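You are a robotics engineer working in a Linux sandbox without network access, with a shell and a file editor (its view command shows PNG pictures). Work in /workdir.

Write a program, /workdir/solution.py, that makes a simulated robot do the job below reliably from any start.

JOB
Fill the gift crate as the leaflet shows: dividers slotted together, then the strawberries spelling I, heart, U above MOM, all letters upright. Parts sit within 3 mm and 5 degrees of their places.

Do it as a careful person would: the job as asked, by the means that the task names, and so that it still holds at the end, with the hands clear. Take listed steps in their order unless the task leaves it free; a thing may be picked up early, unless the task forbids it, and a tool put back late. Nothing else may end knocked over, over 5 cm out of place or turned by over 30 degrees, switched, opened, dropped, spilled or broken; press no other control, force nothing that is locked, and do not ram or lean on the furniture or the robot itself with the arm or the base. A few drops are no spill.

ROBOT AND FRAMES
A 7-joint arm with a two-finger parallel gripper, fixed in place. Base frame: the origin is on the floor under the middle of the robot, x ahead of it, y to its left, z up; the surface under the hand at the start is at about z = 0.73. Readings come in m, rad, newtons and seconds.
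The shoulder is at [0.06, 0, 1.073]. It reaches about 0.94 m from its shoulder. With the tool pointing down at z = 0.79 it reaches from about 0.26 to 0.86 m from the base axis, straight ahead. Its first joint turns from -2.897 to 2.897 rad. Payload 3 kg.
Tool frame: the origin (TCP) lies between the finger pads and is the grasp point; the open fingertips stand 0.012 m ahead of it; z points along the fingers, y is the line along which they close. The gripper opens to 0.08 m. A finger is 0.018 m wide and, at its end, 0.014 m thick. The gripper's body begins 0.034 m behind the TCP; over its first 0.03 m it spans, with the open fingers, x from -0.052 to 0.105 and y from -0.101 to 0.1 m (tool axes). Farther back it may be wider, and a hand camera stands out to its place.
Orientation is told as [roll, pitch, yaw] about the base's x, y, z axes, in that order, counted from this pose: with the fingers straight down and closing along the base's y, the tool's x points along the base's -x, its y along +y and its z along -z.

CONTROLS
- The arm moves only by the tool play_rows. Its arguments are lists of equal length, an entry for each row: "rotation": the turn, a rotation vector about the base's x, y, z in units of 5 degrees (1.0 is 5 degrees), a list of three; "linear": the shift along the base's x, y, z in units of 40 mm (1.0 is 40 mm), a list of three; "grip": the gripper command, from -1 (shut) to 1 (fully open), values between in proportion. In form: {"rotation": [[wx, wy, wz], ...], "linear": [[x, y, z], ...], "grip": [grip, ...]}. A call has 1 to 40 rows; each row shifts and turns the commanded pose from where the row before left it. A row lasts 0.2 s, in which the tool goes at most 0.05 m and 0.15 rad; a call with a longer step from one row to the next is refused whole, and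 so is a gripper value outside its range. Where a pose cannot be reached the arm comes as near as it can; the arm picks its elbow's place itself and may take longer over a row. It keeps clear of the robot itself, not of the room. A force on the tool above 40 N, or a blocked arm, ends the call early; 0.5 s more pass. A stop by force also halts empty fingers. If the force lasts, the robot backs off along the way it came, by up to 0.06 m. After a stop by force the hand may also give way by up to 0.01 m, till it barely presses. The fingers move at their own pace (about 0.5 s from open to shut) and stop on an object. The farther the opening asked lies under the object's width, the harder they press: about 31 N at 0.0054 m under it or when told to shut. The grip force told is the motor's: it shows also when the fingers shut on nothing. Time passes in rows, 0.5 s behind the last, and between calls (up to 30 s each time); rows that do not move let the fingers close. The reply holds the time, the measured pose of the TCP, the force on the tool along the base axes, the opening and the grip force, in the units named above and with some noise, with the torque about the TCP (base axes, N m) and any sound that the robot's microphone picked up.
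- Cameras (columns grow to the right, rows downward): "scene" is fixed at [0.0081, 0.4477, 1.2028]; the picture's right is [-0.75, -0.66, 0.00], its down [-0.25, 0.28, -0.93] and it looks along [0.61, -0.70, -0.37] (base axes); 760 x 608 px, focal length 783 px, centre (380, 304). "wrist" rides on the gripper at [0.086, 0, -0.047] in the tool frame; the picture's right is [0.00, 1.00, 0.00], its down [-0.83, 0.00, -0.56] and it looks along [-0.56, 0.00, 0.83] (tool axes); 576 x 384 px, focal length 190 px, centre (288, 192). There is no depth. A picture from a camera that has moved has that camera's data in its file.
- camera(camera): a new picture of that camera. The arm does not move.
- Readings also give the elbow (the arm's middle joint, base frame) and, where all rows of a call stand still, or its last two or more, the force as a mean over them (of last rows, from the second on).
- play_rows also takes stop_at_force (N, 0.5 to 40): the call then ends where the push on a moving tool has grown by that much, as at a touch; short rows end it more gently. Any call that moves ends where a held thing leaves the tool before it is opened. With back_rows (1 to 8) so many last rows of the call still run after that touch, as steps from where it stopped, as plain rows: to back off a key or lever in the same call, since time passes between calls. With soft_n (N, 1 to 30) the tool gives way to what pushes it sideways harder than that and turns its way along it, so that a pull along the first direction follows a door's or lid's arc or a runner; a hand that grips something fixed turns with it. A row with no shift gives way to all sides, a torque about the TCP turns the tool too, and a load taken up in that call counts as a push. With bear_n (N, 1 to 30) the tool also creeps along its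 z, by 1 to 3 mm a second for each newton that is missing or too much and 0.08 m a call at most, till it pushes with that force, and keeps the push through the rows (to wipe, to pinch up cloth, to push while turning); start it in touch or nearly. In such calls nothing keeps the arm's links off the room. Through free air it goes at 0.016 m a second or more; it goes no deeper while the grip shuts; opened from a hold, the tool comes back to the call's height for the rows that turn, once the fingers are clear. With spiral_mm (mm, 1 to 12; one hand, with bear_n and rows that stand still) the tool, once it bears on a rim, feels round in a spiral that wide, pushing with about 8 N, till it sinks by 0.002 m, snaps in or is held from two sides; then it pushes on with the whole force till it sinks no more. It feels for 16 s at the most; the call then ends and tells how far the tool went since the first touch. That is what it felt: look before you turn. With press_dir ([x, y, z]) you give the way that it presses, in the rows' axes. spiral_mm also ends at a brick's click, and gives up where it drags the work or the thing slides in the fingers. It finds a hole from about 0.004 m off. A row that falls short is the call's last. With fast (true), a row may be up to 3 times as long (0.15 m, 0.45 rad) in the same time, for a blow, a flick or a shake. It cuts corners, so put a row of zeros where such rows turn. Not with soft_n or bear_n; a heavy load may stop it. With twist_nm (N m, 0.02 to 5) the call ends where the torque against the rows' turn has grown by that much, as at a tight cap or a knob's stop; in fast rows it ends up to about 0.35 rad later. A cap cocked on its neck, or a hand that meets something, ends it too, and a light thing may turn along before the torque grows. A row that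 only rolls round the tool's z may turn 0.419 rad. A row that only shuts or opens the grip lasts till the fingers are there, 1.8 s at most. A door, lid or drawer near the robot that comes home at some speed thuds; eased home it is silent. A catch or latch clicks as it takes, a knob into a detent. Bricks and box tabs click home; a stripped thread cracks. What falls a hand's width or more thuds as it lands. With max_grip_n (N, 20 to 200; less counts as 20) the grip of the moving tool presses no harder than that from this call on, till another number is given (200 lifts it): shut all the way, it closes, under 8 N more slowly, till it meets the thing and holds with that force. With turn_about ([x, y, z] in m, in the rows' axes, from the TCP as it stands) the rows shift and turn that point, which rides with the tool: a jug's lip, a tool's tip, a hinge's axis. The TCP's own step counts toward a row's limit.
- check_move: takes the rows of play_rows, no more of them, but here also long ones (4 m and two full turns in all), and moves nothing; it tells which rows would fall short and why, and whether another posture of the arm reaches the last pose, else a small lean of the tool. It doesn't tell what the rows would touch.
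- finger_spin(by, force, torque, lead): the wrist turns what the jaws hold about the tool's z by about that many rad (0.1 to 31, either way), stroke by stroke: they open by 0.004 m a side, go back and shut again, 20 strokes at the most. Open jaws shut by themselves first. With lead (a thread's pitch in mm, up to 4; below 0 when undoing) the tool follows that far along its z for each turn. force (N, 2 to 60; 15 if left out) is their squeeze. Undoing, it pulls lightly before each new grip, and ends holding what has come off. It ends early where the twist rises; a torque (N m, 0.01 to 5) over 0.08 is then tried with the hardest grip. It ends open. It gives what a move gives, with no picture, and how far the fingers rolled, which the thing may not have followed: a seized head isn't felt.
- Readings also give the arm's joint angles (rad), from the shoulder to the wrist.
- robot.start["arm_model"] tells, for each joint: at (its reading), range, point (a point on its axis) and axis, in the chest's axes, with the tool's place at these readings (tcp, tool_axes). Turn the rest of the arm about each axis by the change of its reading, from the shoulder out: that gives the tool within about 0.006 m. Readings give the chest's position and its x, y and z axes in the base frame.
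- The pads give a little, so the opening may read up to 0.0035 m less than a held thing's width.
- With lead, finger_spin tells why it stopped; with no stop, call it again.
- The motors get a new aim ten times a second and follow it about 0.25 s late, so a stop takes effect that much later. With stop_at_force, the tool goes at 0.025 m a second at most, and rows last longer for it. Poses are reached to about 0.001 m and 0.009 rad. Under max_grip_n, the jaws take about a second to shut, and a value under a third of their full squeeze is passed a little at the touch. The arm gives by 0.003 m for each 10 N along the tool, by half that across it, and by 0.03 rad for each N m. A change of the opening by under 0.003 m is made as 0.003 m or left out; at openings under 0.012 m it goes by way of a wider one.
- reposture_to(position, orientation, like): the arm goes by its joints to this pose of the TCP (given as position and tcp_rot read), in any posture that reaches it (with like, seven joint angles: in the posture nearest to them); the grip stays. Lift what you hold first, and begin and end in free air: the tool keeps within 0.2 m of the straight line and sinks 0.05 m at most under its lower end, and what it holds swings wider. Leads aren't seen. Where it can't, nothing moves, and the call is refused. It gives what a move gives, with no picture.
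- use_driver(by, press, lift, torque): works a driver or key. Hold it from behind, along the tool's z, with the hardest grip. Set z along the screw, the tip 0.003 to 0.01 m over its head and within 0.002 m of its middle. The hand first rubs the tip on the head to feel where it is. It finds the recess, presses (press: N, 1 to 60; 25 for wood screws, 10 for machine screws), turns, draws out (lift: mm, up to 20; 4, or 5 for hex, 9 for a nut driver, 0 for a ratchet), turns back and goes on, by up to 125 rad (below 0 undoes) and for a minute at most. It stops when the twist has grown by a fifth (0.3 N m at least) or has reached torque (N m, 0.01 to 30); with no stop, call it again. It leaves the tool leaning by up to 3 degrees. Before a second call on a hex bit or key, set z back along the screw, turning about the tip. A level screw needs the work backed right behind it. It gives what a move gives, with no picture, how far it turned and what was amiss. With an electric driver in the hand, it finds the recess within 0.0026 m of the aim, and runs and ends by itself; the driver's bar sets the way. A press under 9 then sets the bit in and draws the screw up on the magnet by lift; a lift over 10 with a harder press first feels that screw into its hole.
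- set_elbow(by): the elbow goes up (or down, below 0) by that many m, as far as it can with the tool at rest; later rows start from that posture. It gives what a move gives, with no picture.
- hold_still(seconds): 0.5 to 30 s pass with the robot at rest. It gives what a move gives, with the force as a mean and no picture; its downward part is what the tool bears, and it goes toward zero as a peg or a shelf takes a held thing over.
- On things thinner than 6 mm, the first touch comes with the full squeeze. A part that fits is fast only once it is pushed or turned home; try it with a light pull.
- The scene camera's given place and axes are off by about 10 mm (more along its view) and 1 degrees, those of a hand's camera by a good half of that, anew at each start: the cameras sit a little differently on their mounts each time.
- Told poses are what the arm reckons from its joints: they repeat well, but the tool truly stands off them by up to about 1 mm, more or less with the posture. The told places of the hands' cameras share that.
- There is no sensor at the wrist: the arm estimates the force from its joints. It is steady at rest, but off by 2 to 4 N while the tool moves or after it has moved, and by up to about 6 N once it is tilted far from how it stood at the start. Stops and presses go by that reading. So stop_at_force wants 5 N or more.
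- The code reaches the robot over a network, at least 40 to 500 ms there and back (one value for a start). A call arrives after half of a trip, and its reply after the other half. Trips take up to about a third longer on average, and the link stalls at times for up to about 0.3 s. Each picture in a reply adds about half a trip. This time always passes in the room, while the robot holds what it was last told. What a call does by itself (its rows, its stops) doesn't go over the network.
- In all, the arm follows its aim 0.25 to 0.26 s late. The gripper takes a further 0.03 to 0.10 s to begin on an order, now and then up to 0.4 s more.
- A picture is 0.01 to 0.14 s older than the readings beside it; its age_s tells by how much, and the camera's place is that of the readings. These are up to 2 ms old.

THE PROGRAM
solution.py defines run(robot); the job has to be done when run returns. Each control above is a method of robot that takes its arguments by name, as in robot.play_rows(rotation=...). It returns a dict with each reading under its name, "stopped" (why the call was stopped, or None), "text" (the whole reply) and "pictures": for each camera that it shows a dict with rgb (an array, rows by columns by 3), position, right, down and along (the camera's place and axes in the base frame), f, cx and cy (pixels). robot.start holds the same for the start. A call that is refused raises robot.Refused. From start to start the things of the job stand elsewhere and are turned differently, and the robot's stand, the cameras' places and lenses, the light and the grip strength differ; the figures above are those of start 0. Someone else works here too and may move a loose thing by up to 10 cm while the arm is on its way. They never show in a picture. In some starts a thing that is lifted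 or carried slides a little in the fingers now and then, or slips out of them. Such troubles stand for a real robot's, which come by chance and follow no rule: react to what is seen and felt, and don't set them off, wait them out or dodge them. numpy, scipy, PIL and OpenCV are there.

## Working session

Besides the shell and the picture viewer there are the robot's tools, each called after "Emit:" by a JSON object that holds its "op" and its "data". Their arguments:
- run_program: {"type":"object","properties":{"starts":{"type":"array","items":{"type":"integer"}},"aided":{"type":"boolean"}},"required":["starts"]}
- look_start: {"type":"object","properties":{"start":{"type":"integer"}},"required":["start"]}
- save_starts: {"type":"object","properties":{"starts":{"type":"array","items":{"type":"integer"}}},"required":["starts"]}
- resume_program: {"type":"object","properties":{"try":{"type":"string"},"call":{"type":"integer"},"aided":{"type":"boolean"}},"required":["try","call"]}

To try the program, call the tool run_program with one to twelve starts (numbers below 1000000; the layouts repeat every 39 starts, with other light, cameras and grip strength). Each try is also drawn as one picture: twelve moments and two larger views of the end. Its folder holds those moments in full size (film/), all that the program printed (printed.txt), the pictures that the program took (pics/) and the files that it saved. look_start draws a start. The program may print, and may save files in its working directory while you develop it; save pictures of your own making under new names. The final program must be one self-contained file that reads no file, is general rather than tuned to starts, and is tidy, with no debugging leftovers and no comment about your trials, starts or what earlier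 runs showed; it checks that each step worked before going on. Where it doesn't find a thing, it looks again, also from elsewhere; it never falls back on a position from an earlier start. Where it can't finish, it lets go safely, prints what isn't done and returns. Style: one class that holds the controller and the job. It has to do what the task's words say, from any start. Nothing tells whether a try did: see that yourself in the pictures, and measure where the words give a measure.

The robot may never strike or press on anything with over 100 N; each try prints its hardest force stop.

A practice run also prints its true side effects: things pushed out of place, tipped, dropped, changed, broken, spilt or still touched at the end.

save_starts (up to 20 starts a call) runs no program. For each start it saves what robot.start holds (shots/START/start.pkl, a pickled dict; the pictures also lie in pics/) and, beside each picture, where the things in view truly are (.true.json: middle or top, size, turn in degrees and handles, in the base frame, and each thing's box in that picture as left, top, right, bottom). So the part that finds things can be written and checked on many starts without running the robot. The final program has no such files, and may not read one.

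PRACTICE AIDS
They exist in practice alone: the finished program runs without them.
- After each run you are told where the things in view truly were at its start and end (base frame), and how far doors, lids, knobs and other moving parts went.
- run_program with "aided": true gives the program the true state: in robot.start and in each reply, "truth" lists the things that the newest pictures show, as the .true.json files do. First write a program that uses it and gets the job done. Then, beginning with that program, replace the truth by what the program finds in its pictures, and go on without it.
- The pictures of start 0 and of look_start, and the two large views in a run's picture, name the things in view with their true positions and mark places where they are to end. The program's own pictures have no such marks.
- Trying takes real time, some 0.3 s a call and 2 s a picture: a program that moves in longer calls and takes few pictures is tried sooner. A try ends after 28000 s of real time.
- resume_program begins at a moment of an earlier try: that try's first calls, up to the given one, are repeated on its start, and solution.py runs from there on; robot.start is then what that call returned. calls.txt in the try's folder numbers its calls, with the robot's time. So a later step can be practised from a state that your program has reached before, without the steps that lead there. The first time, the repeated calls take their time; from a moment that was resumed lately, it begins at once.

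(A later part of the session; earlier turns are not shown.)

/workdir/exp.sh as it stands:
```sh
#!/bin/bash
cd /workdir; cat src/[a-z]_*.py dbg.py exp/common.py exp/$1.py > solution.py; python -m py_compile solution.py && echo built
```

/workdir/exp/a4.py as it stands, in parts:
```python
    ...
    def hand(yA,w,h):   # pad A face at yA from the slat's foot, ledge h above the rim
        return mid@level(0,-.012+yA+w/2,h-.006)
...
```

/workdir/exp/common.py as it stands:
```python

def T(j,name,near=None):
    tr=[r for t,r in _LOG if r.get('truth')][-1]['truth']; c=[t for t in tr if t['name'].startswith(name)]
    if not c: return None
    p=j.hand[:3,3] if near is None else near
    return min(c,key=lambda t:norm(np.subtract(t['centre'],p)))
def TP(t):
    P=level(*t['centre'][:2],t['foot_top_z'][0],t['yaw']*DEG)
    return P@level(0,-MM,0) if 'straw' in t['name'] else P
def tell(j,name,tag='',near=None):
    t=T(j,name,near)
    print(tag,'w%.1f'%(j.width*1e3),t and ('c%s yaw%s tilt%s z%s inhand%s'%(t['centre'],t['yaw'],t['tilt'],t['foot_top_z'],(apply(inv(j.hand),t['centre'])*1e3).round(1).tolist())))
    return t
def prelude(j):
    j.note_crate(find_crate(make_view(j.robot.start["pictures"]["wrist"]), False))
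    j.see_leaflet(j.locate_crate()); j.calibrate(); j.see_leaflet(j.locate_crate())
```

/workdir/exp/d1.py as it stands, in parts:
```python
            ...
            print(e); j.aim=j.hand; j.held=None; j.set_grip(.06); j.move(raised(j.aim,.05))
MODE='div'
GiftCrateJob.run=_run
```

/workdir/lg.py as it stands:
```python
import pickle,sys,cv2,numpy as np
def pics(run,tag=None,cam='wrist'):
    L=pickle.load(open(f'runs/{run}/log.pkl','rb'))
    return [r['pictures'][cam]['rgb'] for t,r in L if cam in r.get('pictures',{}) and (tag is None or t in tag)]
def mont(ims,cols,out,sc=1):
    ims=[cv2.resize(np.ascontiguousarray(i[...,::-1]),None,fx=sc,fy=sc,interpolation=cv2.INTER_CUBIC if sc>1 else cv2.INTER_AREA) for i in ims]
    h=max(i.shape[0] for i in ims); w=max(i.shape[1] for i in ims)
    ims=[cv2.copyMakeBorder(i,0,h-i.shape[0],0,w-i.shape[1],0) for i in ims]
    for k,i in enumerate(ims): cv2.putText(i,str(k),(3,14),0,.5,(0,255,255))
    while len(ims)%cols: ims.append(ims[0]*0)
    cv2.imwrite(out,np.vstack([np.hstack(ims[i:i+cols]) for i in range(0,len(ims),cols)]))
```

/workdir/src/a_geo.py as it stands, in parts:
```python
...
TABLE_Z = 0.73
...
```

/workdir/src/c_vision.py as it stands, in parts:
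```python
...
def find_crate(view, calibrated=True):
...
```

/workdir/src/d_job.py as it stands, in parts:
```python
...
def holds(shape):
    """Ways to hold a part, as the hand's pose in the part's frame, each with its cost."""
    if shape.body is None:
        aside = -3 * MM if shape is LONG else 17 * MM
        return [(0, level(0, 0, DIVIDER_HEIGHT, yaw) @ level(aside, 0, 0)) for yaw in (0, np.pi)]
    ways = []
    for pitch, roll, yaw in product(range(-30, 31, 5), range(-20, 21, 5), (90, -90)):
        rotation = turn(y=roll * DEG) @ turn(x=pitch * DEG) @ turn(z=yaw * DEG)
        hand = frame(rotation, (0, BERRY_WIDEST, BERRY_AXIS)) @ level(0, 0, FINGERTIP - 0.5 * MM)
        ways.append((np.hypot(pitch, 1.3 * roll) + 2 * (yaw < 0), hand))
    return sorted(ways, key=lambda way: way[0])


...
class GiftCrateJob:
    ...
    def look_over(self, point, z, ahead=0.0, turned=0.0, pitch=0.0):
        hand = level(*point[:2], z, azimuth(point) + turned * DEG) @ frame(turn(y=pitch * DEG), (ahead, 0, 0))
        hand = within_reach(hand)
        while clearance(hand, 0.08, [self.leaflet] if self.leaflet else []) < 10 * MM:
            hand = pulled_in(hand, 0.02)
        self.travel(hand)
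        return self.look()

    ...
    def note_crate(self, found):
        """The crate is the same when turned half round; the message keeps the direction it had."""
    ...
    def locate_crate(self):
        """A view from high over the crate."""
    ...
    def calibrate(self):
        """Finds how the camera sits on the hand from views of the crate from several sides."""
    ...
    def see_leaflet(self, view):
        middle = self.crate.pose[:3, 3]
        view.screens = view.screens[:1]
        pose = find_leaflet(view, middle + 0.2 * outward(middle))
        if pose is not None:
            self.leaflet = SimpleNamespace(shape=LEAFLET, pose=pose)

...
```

Emit:
{"op": "run_program", "data": {"starts": [0,2,7,9,12,14,16,21], "aided": true}}

```text
start 0: the program ran to its end; ended at 32 s after 14 calls; force stops 0; side effects: none; picture: runs/017_start0/film.png
truly, at the start (base frame, m): gift crate middle [0.587, -0.119, 0.745], turned 2.0 degrees; long divider middle [0.663, 0.081, 0.75], turned -85.0 degrees; short divider middle [0.583, 0.075, 0.75], turned -85.0 degrees; short divider middle [0.623, 0.078, 0.75], turned -85.0 degrees; white letter strawberry middle [0.514, -0.274, 0.749], turned 83.0 degrees; red heart strawberry middle [0.597, -0.255, 0.749], turned -101.0 degrees; pink letter strawberry middle [0.678, -0.325, 0.752], turned -82.0 degrees; brown letter strawberry middle [0.678, -0.395, 0.753], turned -102.0 degrees; beige letter strawberry middle [0.699, -0.477, 0.753], turned 94.0 degrees; brown letter strawberry middle [0.57, -0.396, 0.753], turned 121.0 degrees; baking tray middle [0.636, -0.395, 0.735], turned -90.0 degrees; divider rack middle [0.623, 0.078, 0.738], turned -85.0 degrees; crate leaflet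 middle [0.871, -0.078, 0.863], turned -84.0 degrees
truly, at the end (base frame, m): gift crate middle [0.525, -0.129, 0.745], turned 2.0 degrees; long divider middle [0.663, 0.081, 0.75], turned -85.0 degrees; short divider middle [0.583, 0.075, 0.75], turned -85.0 degrees; short divider middle [0.623, 0.078, 0.75], turned -85.0 degrees; white letter strawberry middle [0.514, -0.274, 0.749], turned 83.0 degrees; red heart strawberry middle [0.597, -0.255, 0.749], turned -101.0 degrees; pink letter strawberry middle [0.678, -0.325, 0.752], turned -82.0 degrees; brown letter strawberry middle [0.678, -0.395, 0.753], turned -102.0 degrees; beige letter strawberry middle [0.699, -0.477, 0.753], turned 94.0 degrees; brown letter strawberry middle [0.57, -0.396, 0.753], turned 121.0 degrees; divider rack middle [0.623, 0.078, 0.738], turned -85.0 degrees; crate leaflet middle [0.871, -0.078, 0.863], turned -84.0 degrees; baking tray middle [0.636, -0.395, 0.735], turned -90.0 degrees
.random.default_rng(int(j.crate.pose[0,3]*1e5)); mode=MODE
    ~~~~~~~^^^
  File "solution.py", line 1180, in prelude
    j.see_leaflet(j.locate_crate()); j.calibrate(); j.see_leaflet(j.locate_crate())
                                     ~~~~~~~~~~~^^
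  File "solution.py", line 1129, in g
    try: r=fn(self,*a,**k)
           ~~^^^^^^^^^^^^^
  File "solution.py", line 843, in calibrate
    raise RuntimeError("the views of the crate don't agree")
RuntimeError: the views of the crate don't agree

ERR -145,-205,2/-87 -202,37,2/3 -202,93,2/3 72,110,-6/-99 -68,93,-6/77 -202,166,-2/96 20,301,-2/-61 -162,387,-2/-88 -92,301,-2/-61
calls 14 pics 7 cpu 7

start 2: the program ran to its end; ended at 147 s after 63 calls; force stops 0; side effects: none; picture: runs/017_start2/film.png
truly, at the start (base frame, m): gift crate middle [0.571, 0.357, 0.745], turned 45.0 degrees; long divider middle [0.436, 0.57, 0.75], turned -45.0 degrees; short divider middle [0.379, 0.513, 0.75], turned -45.0 degrees; short divider middle [0.407, 0.542, 0.75], turned -45.0 degrees; white letter strawberry middle [0.8, 0.131, 0.753], turned -32.0 degrees; red heart strawberry middle [0.604, 0.191, 0.749], turned 33.0 degrees; pink letter strawberry middle [0.759, 0.287, 0.752], turned -38.0 degrees; brown letter strawberry middle [0.808, 0.236, 0.753], turned -58.0 degrees; beige letter strawberry middle [0.856, 0.187, 0.753], turned -24.0 degrees; brown letter strawberry middle [0.698, 0.24, 0.753], turned 126.0 degrees
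truly, at the end (base frame, m): gift crate middle [0.572, 0.358, 0.745], turned 44.0 degrees; long divider middle [0.572, 0.358, 0.748], turned -136.0 degrees; short divider middle [0.478, 0.393, 0.758], turned -51.0 degrees; short divider middle [0.541, 0.443, 0.76], turned -29.0 degrees; white letter strawberry middle [0.8, 0.131, 0.753], turned -32.0 degrees; red heart strawberry middle [0.604, 0.191, 0.749], turned 33.0 degrees; pink letter strawberry middle [0.759, 0.287, 0.752], turned -38.0 degrees; brown letter strawberry middle [0.808, 0.236, 0.753], turned -58.0 degrees; beige letter strawberry middle [0.856, 0.187, 0.753], turned -24.0 degrees; brown letter strawberry middle [0.698, 0.24, 0.753], turned 126.0 degrees; divider rack middle [0.406, 0.541, 0.738], turned -45.0 degrees; crate leaflet middle [0.736, 0.624, 0.863], turned -40.0 degrees; baking tray middle [0.778, 0.207, 0.735], turned -46.0 degrees
short divider pic 14 [-30.  91.  38.] 15 [0.738, 0.798] from drop 50
short divider pic 19 [36. 81. 30.] 96 [0.73, 0.789] from drop 42
ERR 0,0,0/0 90,15,2/-5t91 83,-9,-6/17t96 62,-357,-2/-76 -93,-177,-6/-11 29,-216,-2/-82 65,-139,-2/82 86,-287,-2/-68 -47,-139,-2/82
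calls 63 pics 23 cpu 15

start 7: the program ran to its end; ended at 126 s after 65 calls; force stops 0; side effects: none; picture: runs/017_start7/film.png
truly, at the start (base frame, m): gift crate middle [0.571, -0.027, 0.745], turned -119.0 degrees; long divider middle [0.665, 0.207, 0.75], turned -94.0 degrees; short divider middle [0.585, 0.213, 0.75], turned -94.0 degrees; short divider middle [0.625, 0.21, 0.75], turned -94.0 degrees; white letter strawberry middle [0.512, -0.27, 0.749], turned 25.0 degrees; red heart strawberry middle [0.597, -0.226, 0.753], turned -110.0 degrees; pink letter strawberry middle [0.678, -0.225, 0.752], turned -82.0 degrees; brown letter strawberry middle [0.688, -0.375, 0.753], turned 44.0 degrees; beige letter strawberry middle [0.569, -0.385, 0.753], turned 149.0 degrees; brown letter strawberry middle [0.598, -0.295, 0.753], turned -85.0 degrees; divider rack middle [0.625, 0.21, 0.738], turned -94.0 degrees
truly, at the end (base frame, m): gift crate middle [0.559, -0.069, 0.745], turned -123.0 degrees; long divider middle [0.628, 0.01, 0.758], turned -104.0 degrees; short divider middle [0.567, 0.136, 0.745], turned -127.0 degrees; short divider middle [0.576, 0.023, 0.762], turned -155.0 degrees; white letter strawberry middle [0.512, -0.27, 0.749], turned 25.0 degrees; red heart strawberry middle [0.595, -0.232, 0.753], turned -109.0 degrees; pink letter strawberry middle [0.674, -0.23, 0.752], turned -80.0 degrees; brown letter strawberry middle [0.689, -0.379, 0.753], turned 45.0 degrees; beige letter strawberry middle [0.57, -0.392, 0.753], turned 151.0 degrees; brown letter strawberry middle [0.597, -0.302, 0.753], turned -84.0 degrees; divider rack middle [0.625, 0.21, 0.738], turned -94.0 degrees; crate leaflet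 middle [0.904, -0.027, 0.863], turned -83.0 degrees; baking tray middle [0.635, -0.301, 0.735], turned -88.0 degrees
long divider pic 11 [-135.  -16.   34.] 10 [0.738, 0.791] from drop 47
short divider pic 16 [-141.  -83.   15.] 84 [0.73, 0.76] from drop 44
short divider pic 21 [-47. -21.  32.] 90 [0.76, 0.764] from drop 45
ERR -104,15,-6/19t95 -36,58,24/58t90 -36,114,24/58t90 250,35,-6/148 117,84,-2/14 16,149,-2/43 231,192,-2/39 265,218,-2/-86 119,192,-2/39
calls 65 pics 25 cpu 15

start 9: the program ran to its end; ended at 144 s after 65 calls; force stops 0; side effects: none; picture: runs/017_start9/film.png
truly, at the start (base frame, m): gift crate middle [0.621, -0.14, 0.745], turned -88.0 degrees; long divider middle [0.67, 0.097, 0.75], turned -95.0 degrees; short divider middle [0.59, 0.104, 0.75], turned -95.0 degrees; short divider middle [0.63, 0.1, 0.75], turned -95.0 degrees; white letter strawberry middle [0.615, -0.472, 0.753], turned -71.0 degrees; red heart strawberry middle [0.6, -0.387, 0.753], turned 20.0 degrees; pink letter strawberry middle [0.682, -0.325, 0.752], turned -77.0 degrees; brown letter strawberry middle [0.688, -0.396, 0.753], turned -97.0 degrees; beige letter strawberry middle [0.695, -0.464, 0.753], turned -63.0 degrees; brown letter strawberry middle [0.518, -0.392, 0.749], turned -177.0 degrees; divider rack middle [0.63, 0.1, 0.738], turned -95.0 degrees; baking tray middle [0.647, -0.399, 0.735], turned -85.0 degrees
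truly, at the end (base frame, m): gift crate middle [0.621, -0.14, 0.745], turned -88.0 degrees; long divider middle [0.615, -0.122, 0.752], turned -90.0 degrees; short divider middle [0.616, -0.083, 0.763], turned -159.0 degrees; short divider middle [0.621, -0.121, 0.772], turned -163.0 degrees; white letter strawberry middle [0.615, -0.472, 0.753], turned -71.0 degrees; red heart strawberry middle [0.6, -0.387, 0.753], turned 20.0 degrees; pink letter strawberry middle [0.682, -0.325, 0.752], turned -77.0 degrees; brown letter strawberry middle [0.688, -0.396, 0.753], turned -97.0 degrees; beige letter strawberry middle [0.695, -0.464, 0.753], turned -63.0 degrees; brown letter strawberry middle [0.518, -0.392, 0.749], turned -177.0 degrees; divider rack middle [0.629, 0.101, 0.738], turned -95.0 degrees; crate leaflet middle [0.913, -0.127, 0.863], turned -88.0 degrees; baking tray middle [0.647, -0.399, 0.735], turned -85.0 degrees
long divider pic 11 [-18.  -6.  23.] 90 [0.736, 0.768] from drop 22
short divider pic 16 [-57.  -3.  34.] 98 [0.759, 0.767] from drop 35
short divider pic 21 [-19.   0.  43.] 0 [0.76, 0.784] from drop 50
ERR -18,-5,0/-2t90 1,-9,24/15 1,47,24/15 388,-53,-2/17 246,-65,-2/108 131,20,-2/11 304,-79,-6/-89 326,96,-2/25 192,-79,-6/-89
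calls 65 pics 25 cpu 13

start 12: the program ran to its end; ended at 153 s after 65 calls; force stops 0; side effects: none; picture: runs/017_start12/film.png
truly, at the start (base frame, m): gift crate middle [0.558, -0.181, 0.745], turned -99.0 degrees; long divider middle [0.668, 0.048, 0.75], turned -98.0 degrees; short divider middle [0.589, 0.059, 0.75], turned -98.0 degrees; short divider middle [0.628, 0.054, 0.75], turned -98.0 degrees; white letter strawberry middle [0.606, -0.497, 0.753], turned -80.0 degrees; red heart strawberry middle [0.616, -0.358, 0.753], turned -114.0 degrees; pink letter strawberry middle [0.712, -0.365, 0.752], turned 7.0 degrees; brown letter strawberry middle [0.691, -0.433, 0.753], turned -106.0 degrees; beige letter strawberry middle [0.695, -0.525, 0.753], turned -143.0 degrees; brown letter strawberry middle [0.611, -0.427, 0.753], turned -89.0 degrees; divider rack middle [0.628, 0.054, 0.738], turned -98.0 degrees; baking tray middle [0.65, -0.43, 0.735], turned -94.0 degrees
truly, at the end (base frame, m): gift crate middle [0.558, -0.181, 0.745], turned -99.0 degrees; long divider middle [0.64, -0.037, 0.753], turned -97.0 degrees; short divider middle [0.549, -0.006, 0.738], turned -114.0 degrees; short divider middle [0.607, -0.032, 0.748], turned -137.0 degrees; white letter strawberry middle [0.606, -0.497, 0.753], turned -80.0 degrees; red heart strawberry middle [0.616, -0.358, 0.753], turned -114.0 degrees; pink letter strawberry middle [0.712, -0.365, 0.752], turned 7.0 degrees; brown letter strawberry middle [0.691, -0.433, 0.753], turned -106.0 degrees; beige letter strawberry middle [0.695, -0.525, 0.753], turned -143.0 degrees; brown letter strawberry middle [0.611, -0.427, 0.753], turned -89.0 degrees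; divider rack middle [0.629, 0.053, 0.738], turned -98.0 degrees; crate leaflet middle [0.899, -0.206, 0.863], turned -86.0 degrees; baking tray middle [0.65, -0.43, 0.735], turned -94.0 degrees
long divider pic 11 [-156.   57.   23.] 86 [0.738, 0.769] from drop 54
short divider pic 16 [-172.  -37.    8.] 101 [0.73, 0.746] from drop 51
short divider pic 21 [-156.   24.   18.] 68 [0.73, 0.766] from drop 16
ERR -155,58,2/2t86 25,127,-6/52t68 25,183,-6/52t68 361,62,-2/19 166,50,-2/-15 102,146,-2/106 291,124,-2/10 318,222,-2/-44 179,124,-2/10
calls 65 pics 25 cpu 14

start 14: the program ran to its end; ended at 139 s after 65 calls; force stops 0; side effects: none; picture: runs/017_start14/film.png
truly, at the start (base frame, m): gift crate middle [0.715, -0.168, 0.745], turned 4.0 degrees; long divider middle [0.761, 0.095, 0.75], turned -90.0 degrees; short divider middle [0.681, 0.095, 0.75], turned -90.0 degrees; short divider middle [0.721, 0.095, 0.75], turned -90.0 degrees; white letter strawberry middle [0.697, -0.465, 0.753], turned -76.0 degrees; red heart strawberry middle [0.696, -0.365, 0.753], turned 2.0 degrees; pink letter strawberry middle [0.778, -0.325, 0.752], turned -82.0 degrees; brown letter strawberry middle [0.777, -0.395, 0.753], turned -102.0 degrees; beige letter strawberry middle [0.777, -0.464, 0.753], turned -68.0 degrees; brown letter strawberry middle [0.617, -0.328, 0.749], turned -56.0 degrees
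truly, at the end (base frame, m): gift crate middle [0.715, -0.168, 0.745], turned 4.0 degrees; long divider middle [0.719, -0.15, 0.751], turned -168.0 degrees; short divider middle [0.719, -0.067, 0.764], turned -89.0 degrees; short divider middle [0.717, 0.051, 0.751], turned -99.0 degrees; white letter strawberry middle [0.697, -0.465, 0.753], turned -76.0 degrees; red heart strawberry middle [0.696, -0.365, 0.753], turned 2.0 degrees; pink letter strawberry middle [0.778, -0.325, 0.752], turned -82.0 degrees; brown letter strawberry middle [0.777, -0.395, 0.753], turned -102.0 degrees; beige letter strawberry middle [0.777, -0.464, 0.753], turned -68.0 degrees; brown letter strawberry middle [0.617, -0.328, 0.749], turned -56.0 degrees; divider rack middle [0.719, 0.095, 0.738], turned -91.0 degrees; crate leaflet middle [0.994, -0.063, 0.863], turned -90.0 degrees
long divider pic 11 [ -4. -17.  21.] 89 [0.736, 0.765] from drop 18
short divider pic 16 [  -9. -101.   33.] 19 [0.73, 0.798] from drop 38
short divider pic 21 [ -14. -218.   19.] 90 [0.738, 0.764] from drop 35
ERR -5,-18,0/8t89 -100,-17,-6/-3t19 -100,39,-6/-3t19 95,260,-2/100 33,160,-2/178 -108,126,-2/94 165,186,-6/120 -41,333,-2/108 53,186,-6/120
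calls 65 pics 25 cpu 14

start 16: the program ran to its end; ended at 147 s after 63 calls; force stops 0; side effects: none; picture: runs/017_start16/film.png
truly, at the start (base frame, m): gift crate middle [0.525, 0.4, 0.745], turned -167.0 degrees; long divider middle [0.395, 0.612, 0.75], turned -51.0 degrees; short divider middle [0.333, 0.563, 0.75], turned -51.0 degrees; short divider middle [0.364, 0.587, 0.75], turned -51.0 degrees; white letter strawberry middle [0.736, 0.147, 0.753], turned -49.0 degrees; red heart strawberry middle [0.656, 0.153, 0.75], turned -42.0 degrees; pink letter strawberry middle [0.709, 0.32, 0.752], turned -37.0 degrees; brown letter strawberry middle [0.759, 0.27, 0.753], turned -57.0 degrees; beige letter strawberry middle [0.807, 0.221, 0.753], turned -23.0 degrees; brown letter strawberry middle [0.603, 0.207, 0.749], turned 15.0 degrees; baking tray middle [0.729, 0.241, 0.735], turned -45.0 degrees
truly, at the end (base frame, m): gift crate middle [0.527, 0.4, 0.745], turned -167.0 degrees; long divider middle [0.527, 0.4, 0.748], turned -167.0 degrees; short divider middle [0.421, 0.48, 0.766], turned -60.0 degrees; short divider middle [0.521, 0.439, 0.772], turned -73.0 degrees; white letter strawberry middle [0.736, 0.147, 0.753], turned -49.0 degrees; red heart strawberry middle [0.656, 0.153, 0.75], turned -42.0 degrees; pink letter strawberry middle [0.709, 0.32, 0.752], turned -37.0 degrees; brown letter strawberry middle [0.759, 0.27, 0.753], turned -57.0 degrees; beige letter strawberry middle [0.807, 0.221, 0.753], turned -23.0 degrees; brown letter strawberry middle [0.603, 0.207, 0.749], turned 15.0 degrees; divider rack middle [0.364, 0.587, 0.738], turned -52.0 degrees; crate leaflet middle [0.751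, 0.583, 0.863], turned -51.0 degrees; baking tray middle [0.729, 0.241, 0.735], turned -45.0 degrees
short divider pic 14 [-86. 102.  36.] 14 [0.738, 0.794] from drop 30
short divider pic 19 [ 3. 40. 42.] 0 [0.76, 0.784] from drop 35
ERR 0,0,0/0 39,-31,24/4 39,25,24/4 203,-329,-2/-62 70,-305,-6/-55t2 103,-154,-2/-50 87,-172,-6/2 233,-204,-2/-36 -25,-172,-6/2
calls 63 pics 23 cpu 13

start 21: the program ran to its end; ended at 30 s after 14 calls; force stops 0; side effects: none; picture: runs/017_start21/film.png
truly, at the start (base frame, m): gift crate middle [0.741, 0.025, 0.745], turned -7.0 degrees; long divider middle [0.811, 0.256, 0.75], turned -80.0 degrees; short divider middle [0.733, 0.242, 0.75], turned -80.0 degrees; short divider middle [0.772, 0.249, 0.75], turned -80.0 degrees; white letter strawberry middle [0.754, -0.292, 0.753], turned -80.0 degrees; red heart strawberry middle [0.663, -0.184, 0.749], turned -10.0 degrees; pink letter strawberry middle [0.844, -0.159, 0.752], turned -86.0 degrees; brown letter strawberry middle [0.839, -0.229, 0.753], turned -106.0 degrees; beige letter strawberry middle [0.834, -0.298, 0.753], turned -72.0 degrees; brown letter strawberry middle [0.759, -0.222, 0.753], turned -89.0 degrees; divider rack middle [0.772, 0.249, 0.738], turned -80.0 degrees
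truly, at the end (base frame, m): gift crate middle [0.672, 0.035, 0.745], turned -7.0 degrees; long divider middle [0.811, 0.256, 0.75], turned -80.0 degrees; short divider middle [0.733, 0.242, 0.75], turned -80.0 degrees; short divider middle [0.772, 0.249, 0.75], turned -80.0 degrees; white letter strawberry middle [0.754, -0.292, 0.753], turned -80.0 degrees; red heart strawberry middle [0.663, -0.184, 0.749], turned -10.0 degrees; pink letter strawberry middle [0.844, -0.159, 0.752], turned -86.0 degrees; brown letter strawberry middle [0.839, -0.229, 0.753], turned -106.0 degrees; beige letter strawberry middle [0.834, -0.298, 0.753], turned -72.0 degrees; brown letter strawberry middle [0.759, -0.222, 0.753], turned -89.0 degrees; divider rack middle [0.772, 0.249, 0.738], turned -80.0 degrees; baking tray middle [0.797, -0.225, 0.735], turned -94.0 degrees; crate leaflet middle [1.051, 0.033, 0.863], turned -98.0 degrees
.random.default_rng(int(j.crate.pose[0,3]*1e5)); mode=MODE
    ~~~~~~~^^^
  File "solution.py", line 1180, in prelude
    j.see_leaflet(j.locate_crate()); j.calibrate(); j.see_leaflet(j.locate_crate())
                                     ~~~~~~~~~~~^^
  File "solution.py", line 1129, in g
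    try: r=fn(self,*a,**k)
           ~~^^^^^^^^^^^^^
  File "solution.py", line 843, in calibrate
    raise RuntimeError("the views of the crate don't agree")
RuntimeError: the views of the crate don't agree

ERR 111,236,2/-73 213,-63,2/17 213,-7,2/17 177,-350,-2/-73 18,-253,-6/-3 138,-207,-2/-79 174,-211,-2/-82 201,-278,-2/-65 62,-211,-2/-82
calls 14 pics 7 cpu 8
```

```bash
cd /workdir; python - <<'E'
from lg import *
ims=[]
for r,ks in (('2',(19,)),('7',(16,)),('9',(11,)),('12',(21,)),('14',(11,21))):
    P=pics('017_start'+r,('pic',))
    for k in ks: ims.append(cv2.resize((255*(P[k][30:290,90:490]/255)**.8).astype(np.uint8),None,fx=1.5,fy=1.5,interpolation=cv2.INTER_CUBIC))
mont(ims,3,'v/a.png')
E
sed -i "s/^MODE='div'/MODE='berry'/" exp/d1.py; cat >> exp/common.py <<'E'
_pre=prelude
def prelude(j):
    try: _pre(j)
    except RuntimeError: j.crate=None; j.note_crate(find_crate(j.look_over(j.hand[:3,3],TABLE_Z+.22,-.04),False)); j.locate_crate(); j.calibrate(); j.see_leaflet(j.locate_crate())
E
sed -i 's/FINGERTIP - 0.5 \* MM/FINGERTIP - 4.5 * MM/' src/d_job.py; ./exp.sh d1
```

```text
built
```

View /workdir/v/a.png

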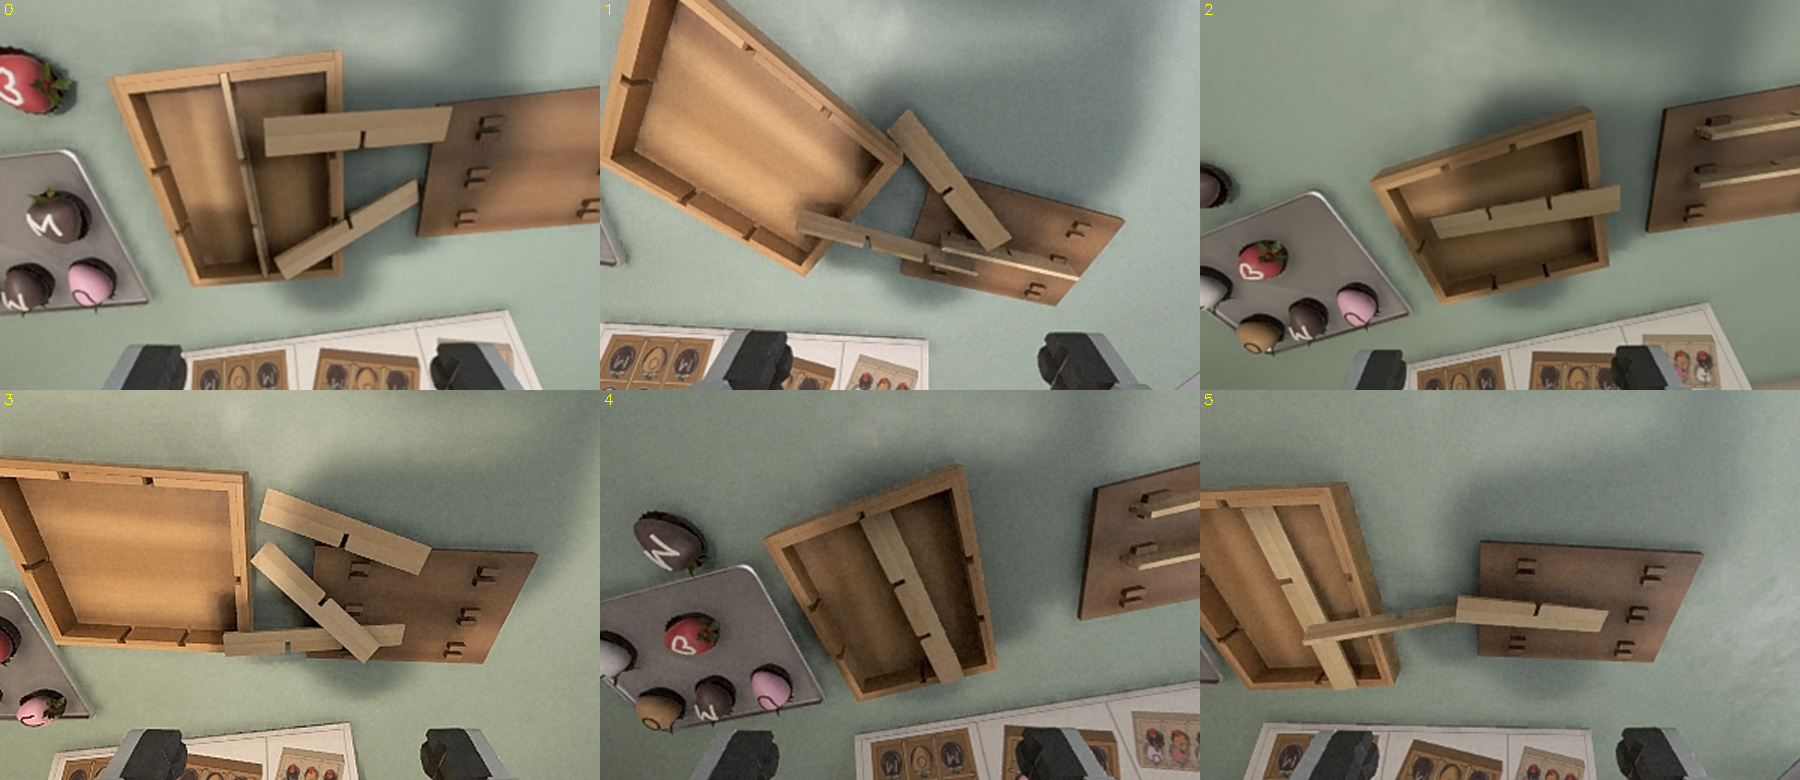

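Emit:
{"op": "run_program", "data": {"starts": [7,9,12,16], "aided": true}}

```text
start 7: the program ran to its end; ended at 330 s after 168 calls; force stops 0; side effects: none; picture: runs/018_start7/film.png
truly, at the start (base frame, m): gift crate middle [0.571, -0.027, 0.745], turned -119.0 degrees; long divider middle [0.665, 0.207, 0.75], turned -94.0 degrees; short divider middle [0.585, 0.213, 0.75], turned -94.0 degrees; short divider middle [0.625, 0.21, 0.75], turned -94.0 degrees; white letter strawberry middle [0.512, -0.27, 0.749], turned 25.0 degrees; red heart strawberry middle [0.597, -0.226, 0.753], turned -110.0 degrees; pink letter strawberry middle [0.678, -0.225, 0.752], turned -82.0 degrees; brown letter strawberry middle [0.688, -0.375, 0.753], turned 44.0 degrees; beige letter strawberry middle [0.569, -0.385, 0.753], turned 149.0 degrees; brown letter strawberry middle [0.598, -0.295, 0.753], turned -85.0 degrees; divider rack middle [0.625, 0.21, 0.738], turned -94.0 degrees
truly, at the end (base frame, m): gift crate middle [0.576, -0.032, 0.745], turned -120.0 degrees; long divider middle [0.575, -0.031, 0.748], turned -120.0 degrees; short divider middle [0.583, -0.004, 0.761], turned 152.0 degrees; short divider middle [0.561, -0.055, 0.748], turned 150.0 degrees; white letter strawberry middle [0.606, -0.038, 0.753], turned 63.0 degrees; red heart strawberry middle [0.601, -0.191, 0.758], turned -118.0 degrees; pink letter strawberry middle [0.655, -0.204, 0.752], turned -91.0 degrees; brown letter strawberry middle [0.542, -0.11, 0.779], turned -98.0 degrees; beige letter strawberry middle [0.505, -0.06, 0.754], turned -56.0 degrees; brown letter strawberry middle [0.581, -0.092, 0.759], turned -146.0 degrees; baking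 tray middle [0.636, -0.295, 0.735], turned -90.0 degrees; divider rack middle [0.625, 0.21, 0.738], turned -94.0 degrees; crate leaflet middle [0.904, -0.027, 0.863], turned -83.0 degrees
the divider doesn't go into its slots
berry I pic 24 [-9. 28. 23.] 113 [0.725, 0.781] from drop 17
berry heart pic 29 [127. 100.  28.] 26 [0.728, 0.789] from drop 51
berry U pic 34 [112. 153.  22.] 0 [0.734, 0.771] from drop 34
berry M pic 39 [50. 34. 30.] 67 [0.725, 0.794] from drop 23
berry O pic 44 [ 59. -48.  24.] 120 [0.715, 0.793] from drop 51
berry M pic 49 [85.  9. 49.] 0 [0.76, 0.798] from drop 28
ERR -0,-1,0/0 -8,-0,2/2t10 -1,1,0/0t1 46,-6,-11/-177t113 125,66,-8/2t26 53,119,-2/29 105,67,-12/-26t70 60,-14,-21/64t120 29,43,24/22
calls 168 pics 53 cpu 35

start 9: the program ran to its end; ended at 333 s after 153 calls; force stops 0; side effects: none; picture: runs/018_start9/film.png
truly, at the start (base frame, m): gift crate middle [0.621, -0.14, 0.745], turned -88.0 degrees; long divider middle [0.67, 0.097, 0.75], turned -95.0 degrees; short divider middle [0.59, 0.104, 0.75], turned -95.0 degrees; short divider middle [0.63, 0.1, 0.75], turned -95.0 degrees; white letter strawberry middle [0.615, -0.472, 0.753], turned -71.0 degrees; red heart strawberry middle [0.6, -0.387, 0.753], turned 20.0 degrees; pink letter strawberry middle [0.682, -0.325, 0.752], turned -77.0 degrees; brown letter strawberry middle [0.688, -0.396, 0.753], turned -97.0 degrees; beige letter strawberry middle [0.695, -0.464, 0.753], turned -63.0 degrees; brown letter strawberry middle [0.518, -0.392, 0.749], turned -177.0 degrees; divider rack middle [0.63, 0.1, 0.738], turned -95.0 degrees; baking tray middle [0.647, -0.399, 0.735], turned -85.0 degrees
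truly, at the end (base frame, m): gift crate middle [0.627, -0.137, 0.745], turned -88.0 degrees; long divider middle [0.626, -0.137, 0.748], turned -88.0 degrees; short divider middle [0.626, -0.11, 0.748], turned -178.0 degrees; short divider middle [0.628, -0.165, 0.748], turned -178.0 degrees; white letter strawberry middle [0.658, -0.183, 0.759], turned -59.0 degrees; red heart strawberry middle [0.619, -0.313, 0.753], turned -13.0 degrees; pink letter strawberry middle [0.677, -0.3, 0.756], turned -78.0 degrees; brown letter strawberry middle [0.616, -0.252, 0.749], turned -85.0 degrees; beige letter strawberry middle [0.657, -0.347, 0.753], turned -72.0 degrees; brown letter strawberry middle [0.529, -0.315, 0.754], turned -161.0 degrees; baking tray middle [0.647, -0.399, 0.735], turned -85.0 degrees; crate leaflet middle [0.913, -0.127, 0.863], turned -88.0 degrees; divider rack middle [0.63, 0.1, 0.738], turned -95.0 degrees
berry I pic 22 [47. 30. 30.] 77 [0.722, 0.796] from drop 30
berry heart pic 27 [176. -13.  24.] 0 [0.734, 0.772] from drop 38
berry U pic 32 [164.  45.  27.] 14 [0.732, 0.78] from drop 41
berry M pic 37 [ 175. -103.   24.] 23 [0.727, 0.781] from drop 44
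berry O pic 42 [211.  24.  24.] 0 [0.734, 0.772] from drop 48
berry M pic 47 [115. -14.  20.] 0 [0.73, 0.768] from drop 59
ERR -0,-1,0/0 -0,-1,0/0 0,-0,0/0 103,-6,-14/29t77 176,-49,-2/75 109,9,-4/10t14 171,18,-6/3 211,56,-2/16 59,18,-6/3
calls 153 pics 51 cpu 31

start 12: the program ran to its end; ended at 351 s after 153 calls; force stops 0; side effects: none; picture: runs/018_start12/film.png
truly, at the start (base frame, m): gift crate middle [0.558, -0.181, 0.745], turned -99.0 degrees; long divider middle [0.668, 0.048, 0.75], turned -98.0 degrees; short divider middle [0.589, 0.059, 0.75], turned -98.0 degrees; short divider middle [0.628, 0.054, 0.75], turned -98.0 degrees; white letter strawberry middle [0.606, -0.497, 0.753], turned -80.0 degrees; red heart strawberry middle [0.616, -0.358, 0.753], turned -114.0 degrees; pink letter strawberry middle [0.712, -0.365, 0.752], turned 7.0 degrees; brown letter strawberry middle [0.691, -0.433, 0.753], turned -106.0 degrees; beige letter strawberry middle [0.695, -0.525, 0.753], turned -143.0 degrees; brown letter strawberry middle [0.611, -0.427, 0.753], turned -89.0 degrees; divider rack middle [0.628, 0.054, 0.738], turned -98.0 degrees; baking tray middle [0.65, -0.43, 0.735], turned -94.0 degrees
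truly, at the end (base frame, m): gift crate middle [0.558, -0.177, 0.745], turned -98.0 degrees; long divider middle [0.558, -0.177, 0.748], turned -98.0 degrees; short divider middle [0.563, -0.15, 0.748], turned 172.0 degrees; short divider middle [0.554, -0.205, 0.748], turned 172.0 degrees; white letter strawberry middle [0.605, -0.122, 0.752], turned 90.0 degrees; red heart strawberry middle [0.58, -0.293, 0.757], turned 159.0 degrees; pink letter strawberry middle [0.64, -0.292, 0.753], turned -42.0 degrees; brown letter strawberry middle [0.502, -0.313, 0.746], turned -100.0 degrees; beige letter strawberry middle [0.531, -0.228, 0.759], turned -146.0 degrees; brown letter strawberry middle [0.589, -0.435, 0.749], turned 56.0 degrees; baking tray middle [0.65, -0.43, 0.735], turned -94.0 degrees; divider rack middle [0.628, 0.054, 0.738], turned -98.0 degrees; crate leaflet middle [0.899, -0.206, 0.863], turned -86.0 degrees
berry I pic 22 [-64.  37.  22.] 116 [0.722, 0.783] from drop 10
berry heart pic 27 [163.  83.  31.] 68 [0.724, 0.797] from drop 24
berry U pic 32 [93. 97. 23.] 20 [0.724, 0.782] from drop 20
berry M pic 37 [242.  71.  19.] 120 [0.719, 0.779] from drop 100
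berry O pic 42 [ 52. -19.  29.] 134 [0.722, 0.797] from drop 35
berry M pic 47 [136. -35.  16.] 116 [0.716, 0.777] from drop 67
ERR 0,-0,0/0t1 1,-1,0/0 -0,-0,0/0 -5,4,-14/-172t116 112,3,-17/-103t125 46,62,-12/56t19 198,-4,-20/-2t116 54,13,-15/-48t134 86,-4,-20/-2t116
calls 153 pics 51 cpu 30

start 16: the program ran to its end; ended at 312 s after 135 calls; force stops 0; side effects: none; picture: runs/018_start16/film.png
truly, at the start (base frame, m): gift crate middle [0.525, 0.4, 0.745], turned -167.0 degrees; long divider middle [0.395, 0.612, 0.75], turned -51.0 degrees; short divider middle [0.333, 0.563, 0.75], turned -51.0 degrees; short divider middle [0.364, 0.587, 0.75], turned -51.0 degrees; white letter strawberry middle [0.736, 0.147, 0.753], turned -49.0 degrees; red heart strawberry middle [0.656, 0.153, 0.75], turned -42.0 degrees; pink letter strawberry middle [0.709, 0.32, 0.752], turned -37.0 degrees; brown letter strawberry middle [0.759, 0.27, 0.753], turned -57.0 degrees; beige letter strawberry middle [0.807, 0.221, 0.753], turned -23.0 degrees; brown letter strawberry middle [0.603, 0.207, 0.749], turned 15.0 degrees; baking tray middle [0.729, 0.241, 0.735], turned -45.0 degrees
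truly, at the end (base frame, m): gift crate middle [0.527, 0.404, 0.745], turned -167.0 degrees; long divider middle [0.527, 0.404, 0.748], turned -167.0 degrees; short divider middle [0.5, 0.397, 0.748], turned -77.0 degrees; short divider middle [0.554, 0.41, 0.748], turned -77.0 degrees; white letter strawberry middle [0.658, 0.247, 0.753], turned -26.0 degrees; red heart strawberry middle [0.653, 0.157, 0.75], turned -41.0 degrees; pink letter strawberry middle [0.672, 0.389, 0.745], turned -166.0 degrees; brown letter strawberry middle [0.759, 0.27, 0.753], turned -57.0 degrees; beige letter strawberry middle [0.631, 0.325, 0.753], turned -37.0 degrees; brown letter strawberry middle [0.603, 0.207, 0.749], turned 15.0 degrees; baking tray middle [0.729, 0.241, 0.735], turned -45.0 degrees; crate leaflet middle [0.751, 0.583, 0.863], turned -51.0 degrees
berry I pic 22 [  80. -183.   24.] 0 [0.734, 0.772] from drop 42
berry heart pic 27 [  71. -267.   21.] 1 [0.73, 0.77] from drop 47
berry U pic 32 [139. -45.  16.] 123 [0.712, 0.779] from drop 72
the fingers met something over the berry M
berry O pic 38 [ 85. -98.  24.] 70 [0.719, 0.787] from drop 87
the fingers met something over the berry M
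ERR 0,0,0/0 -1,-0,0/0 -0,0,0/0 148,-217,-2/-39 67,-304,-6/-54t1 82,-82,-24/-179t123 86,-176,-6/2 84,-67,-17/-50t70 -26,-176,-6/2
calls 135 pics 43 cpu 30
```

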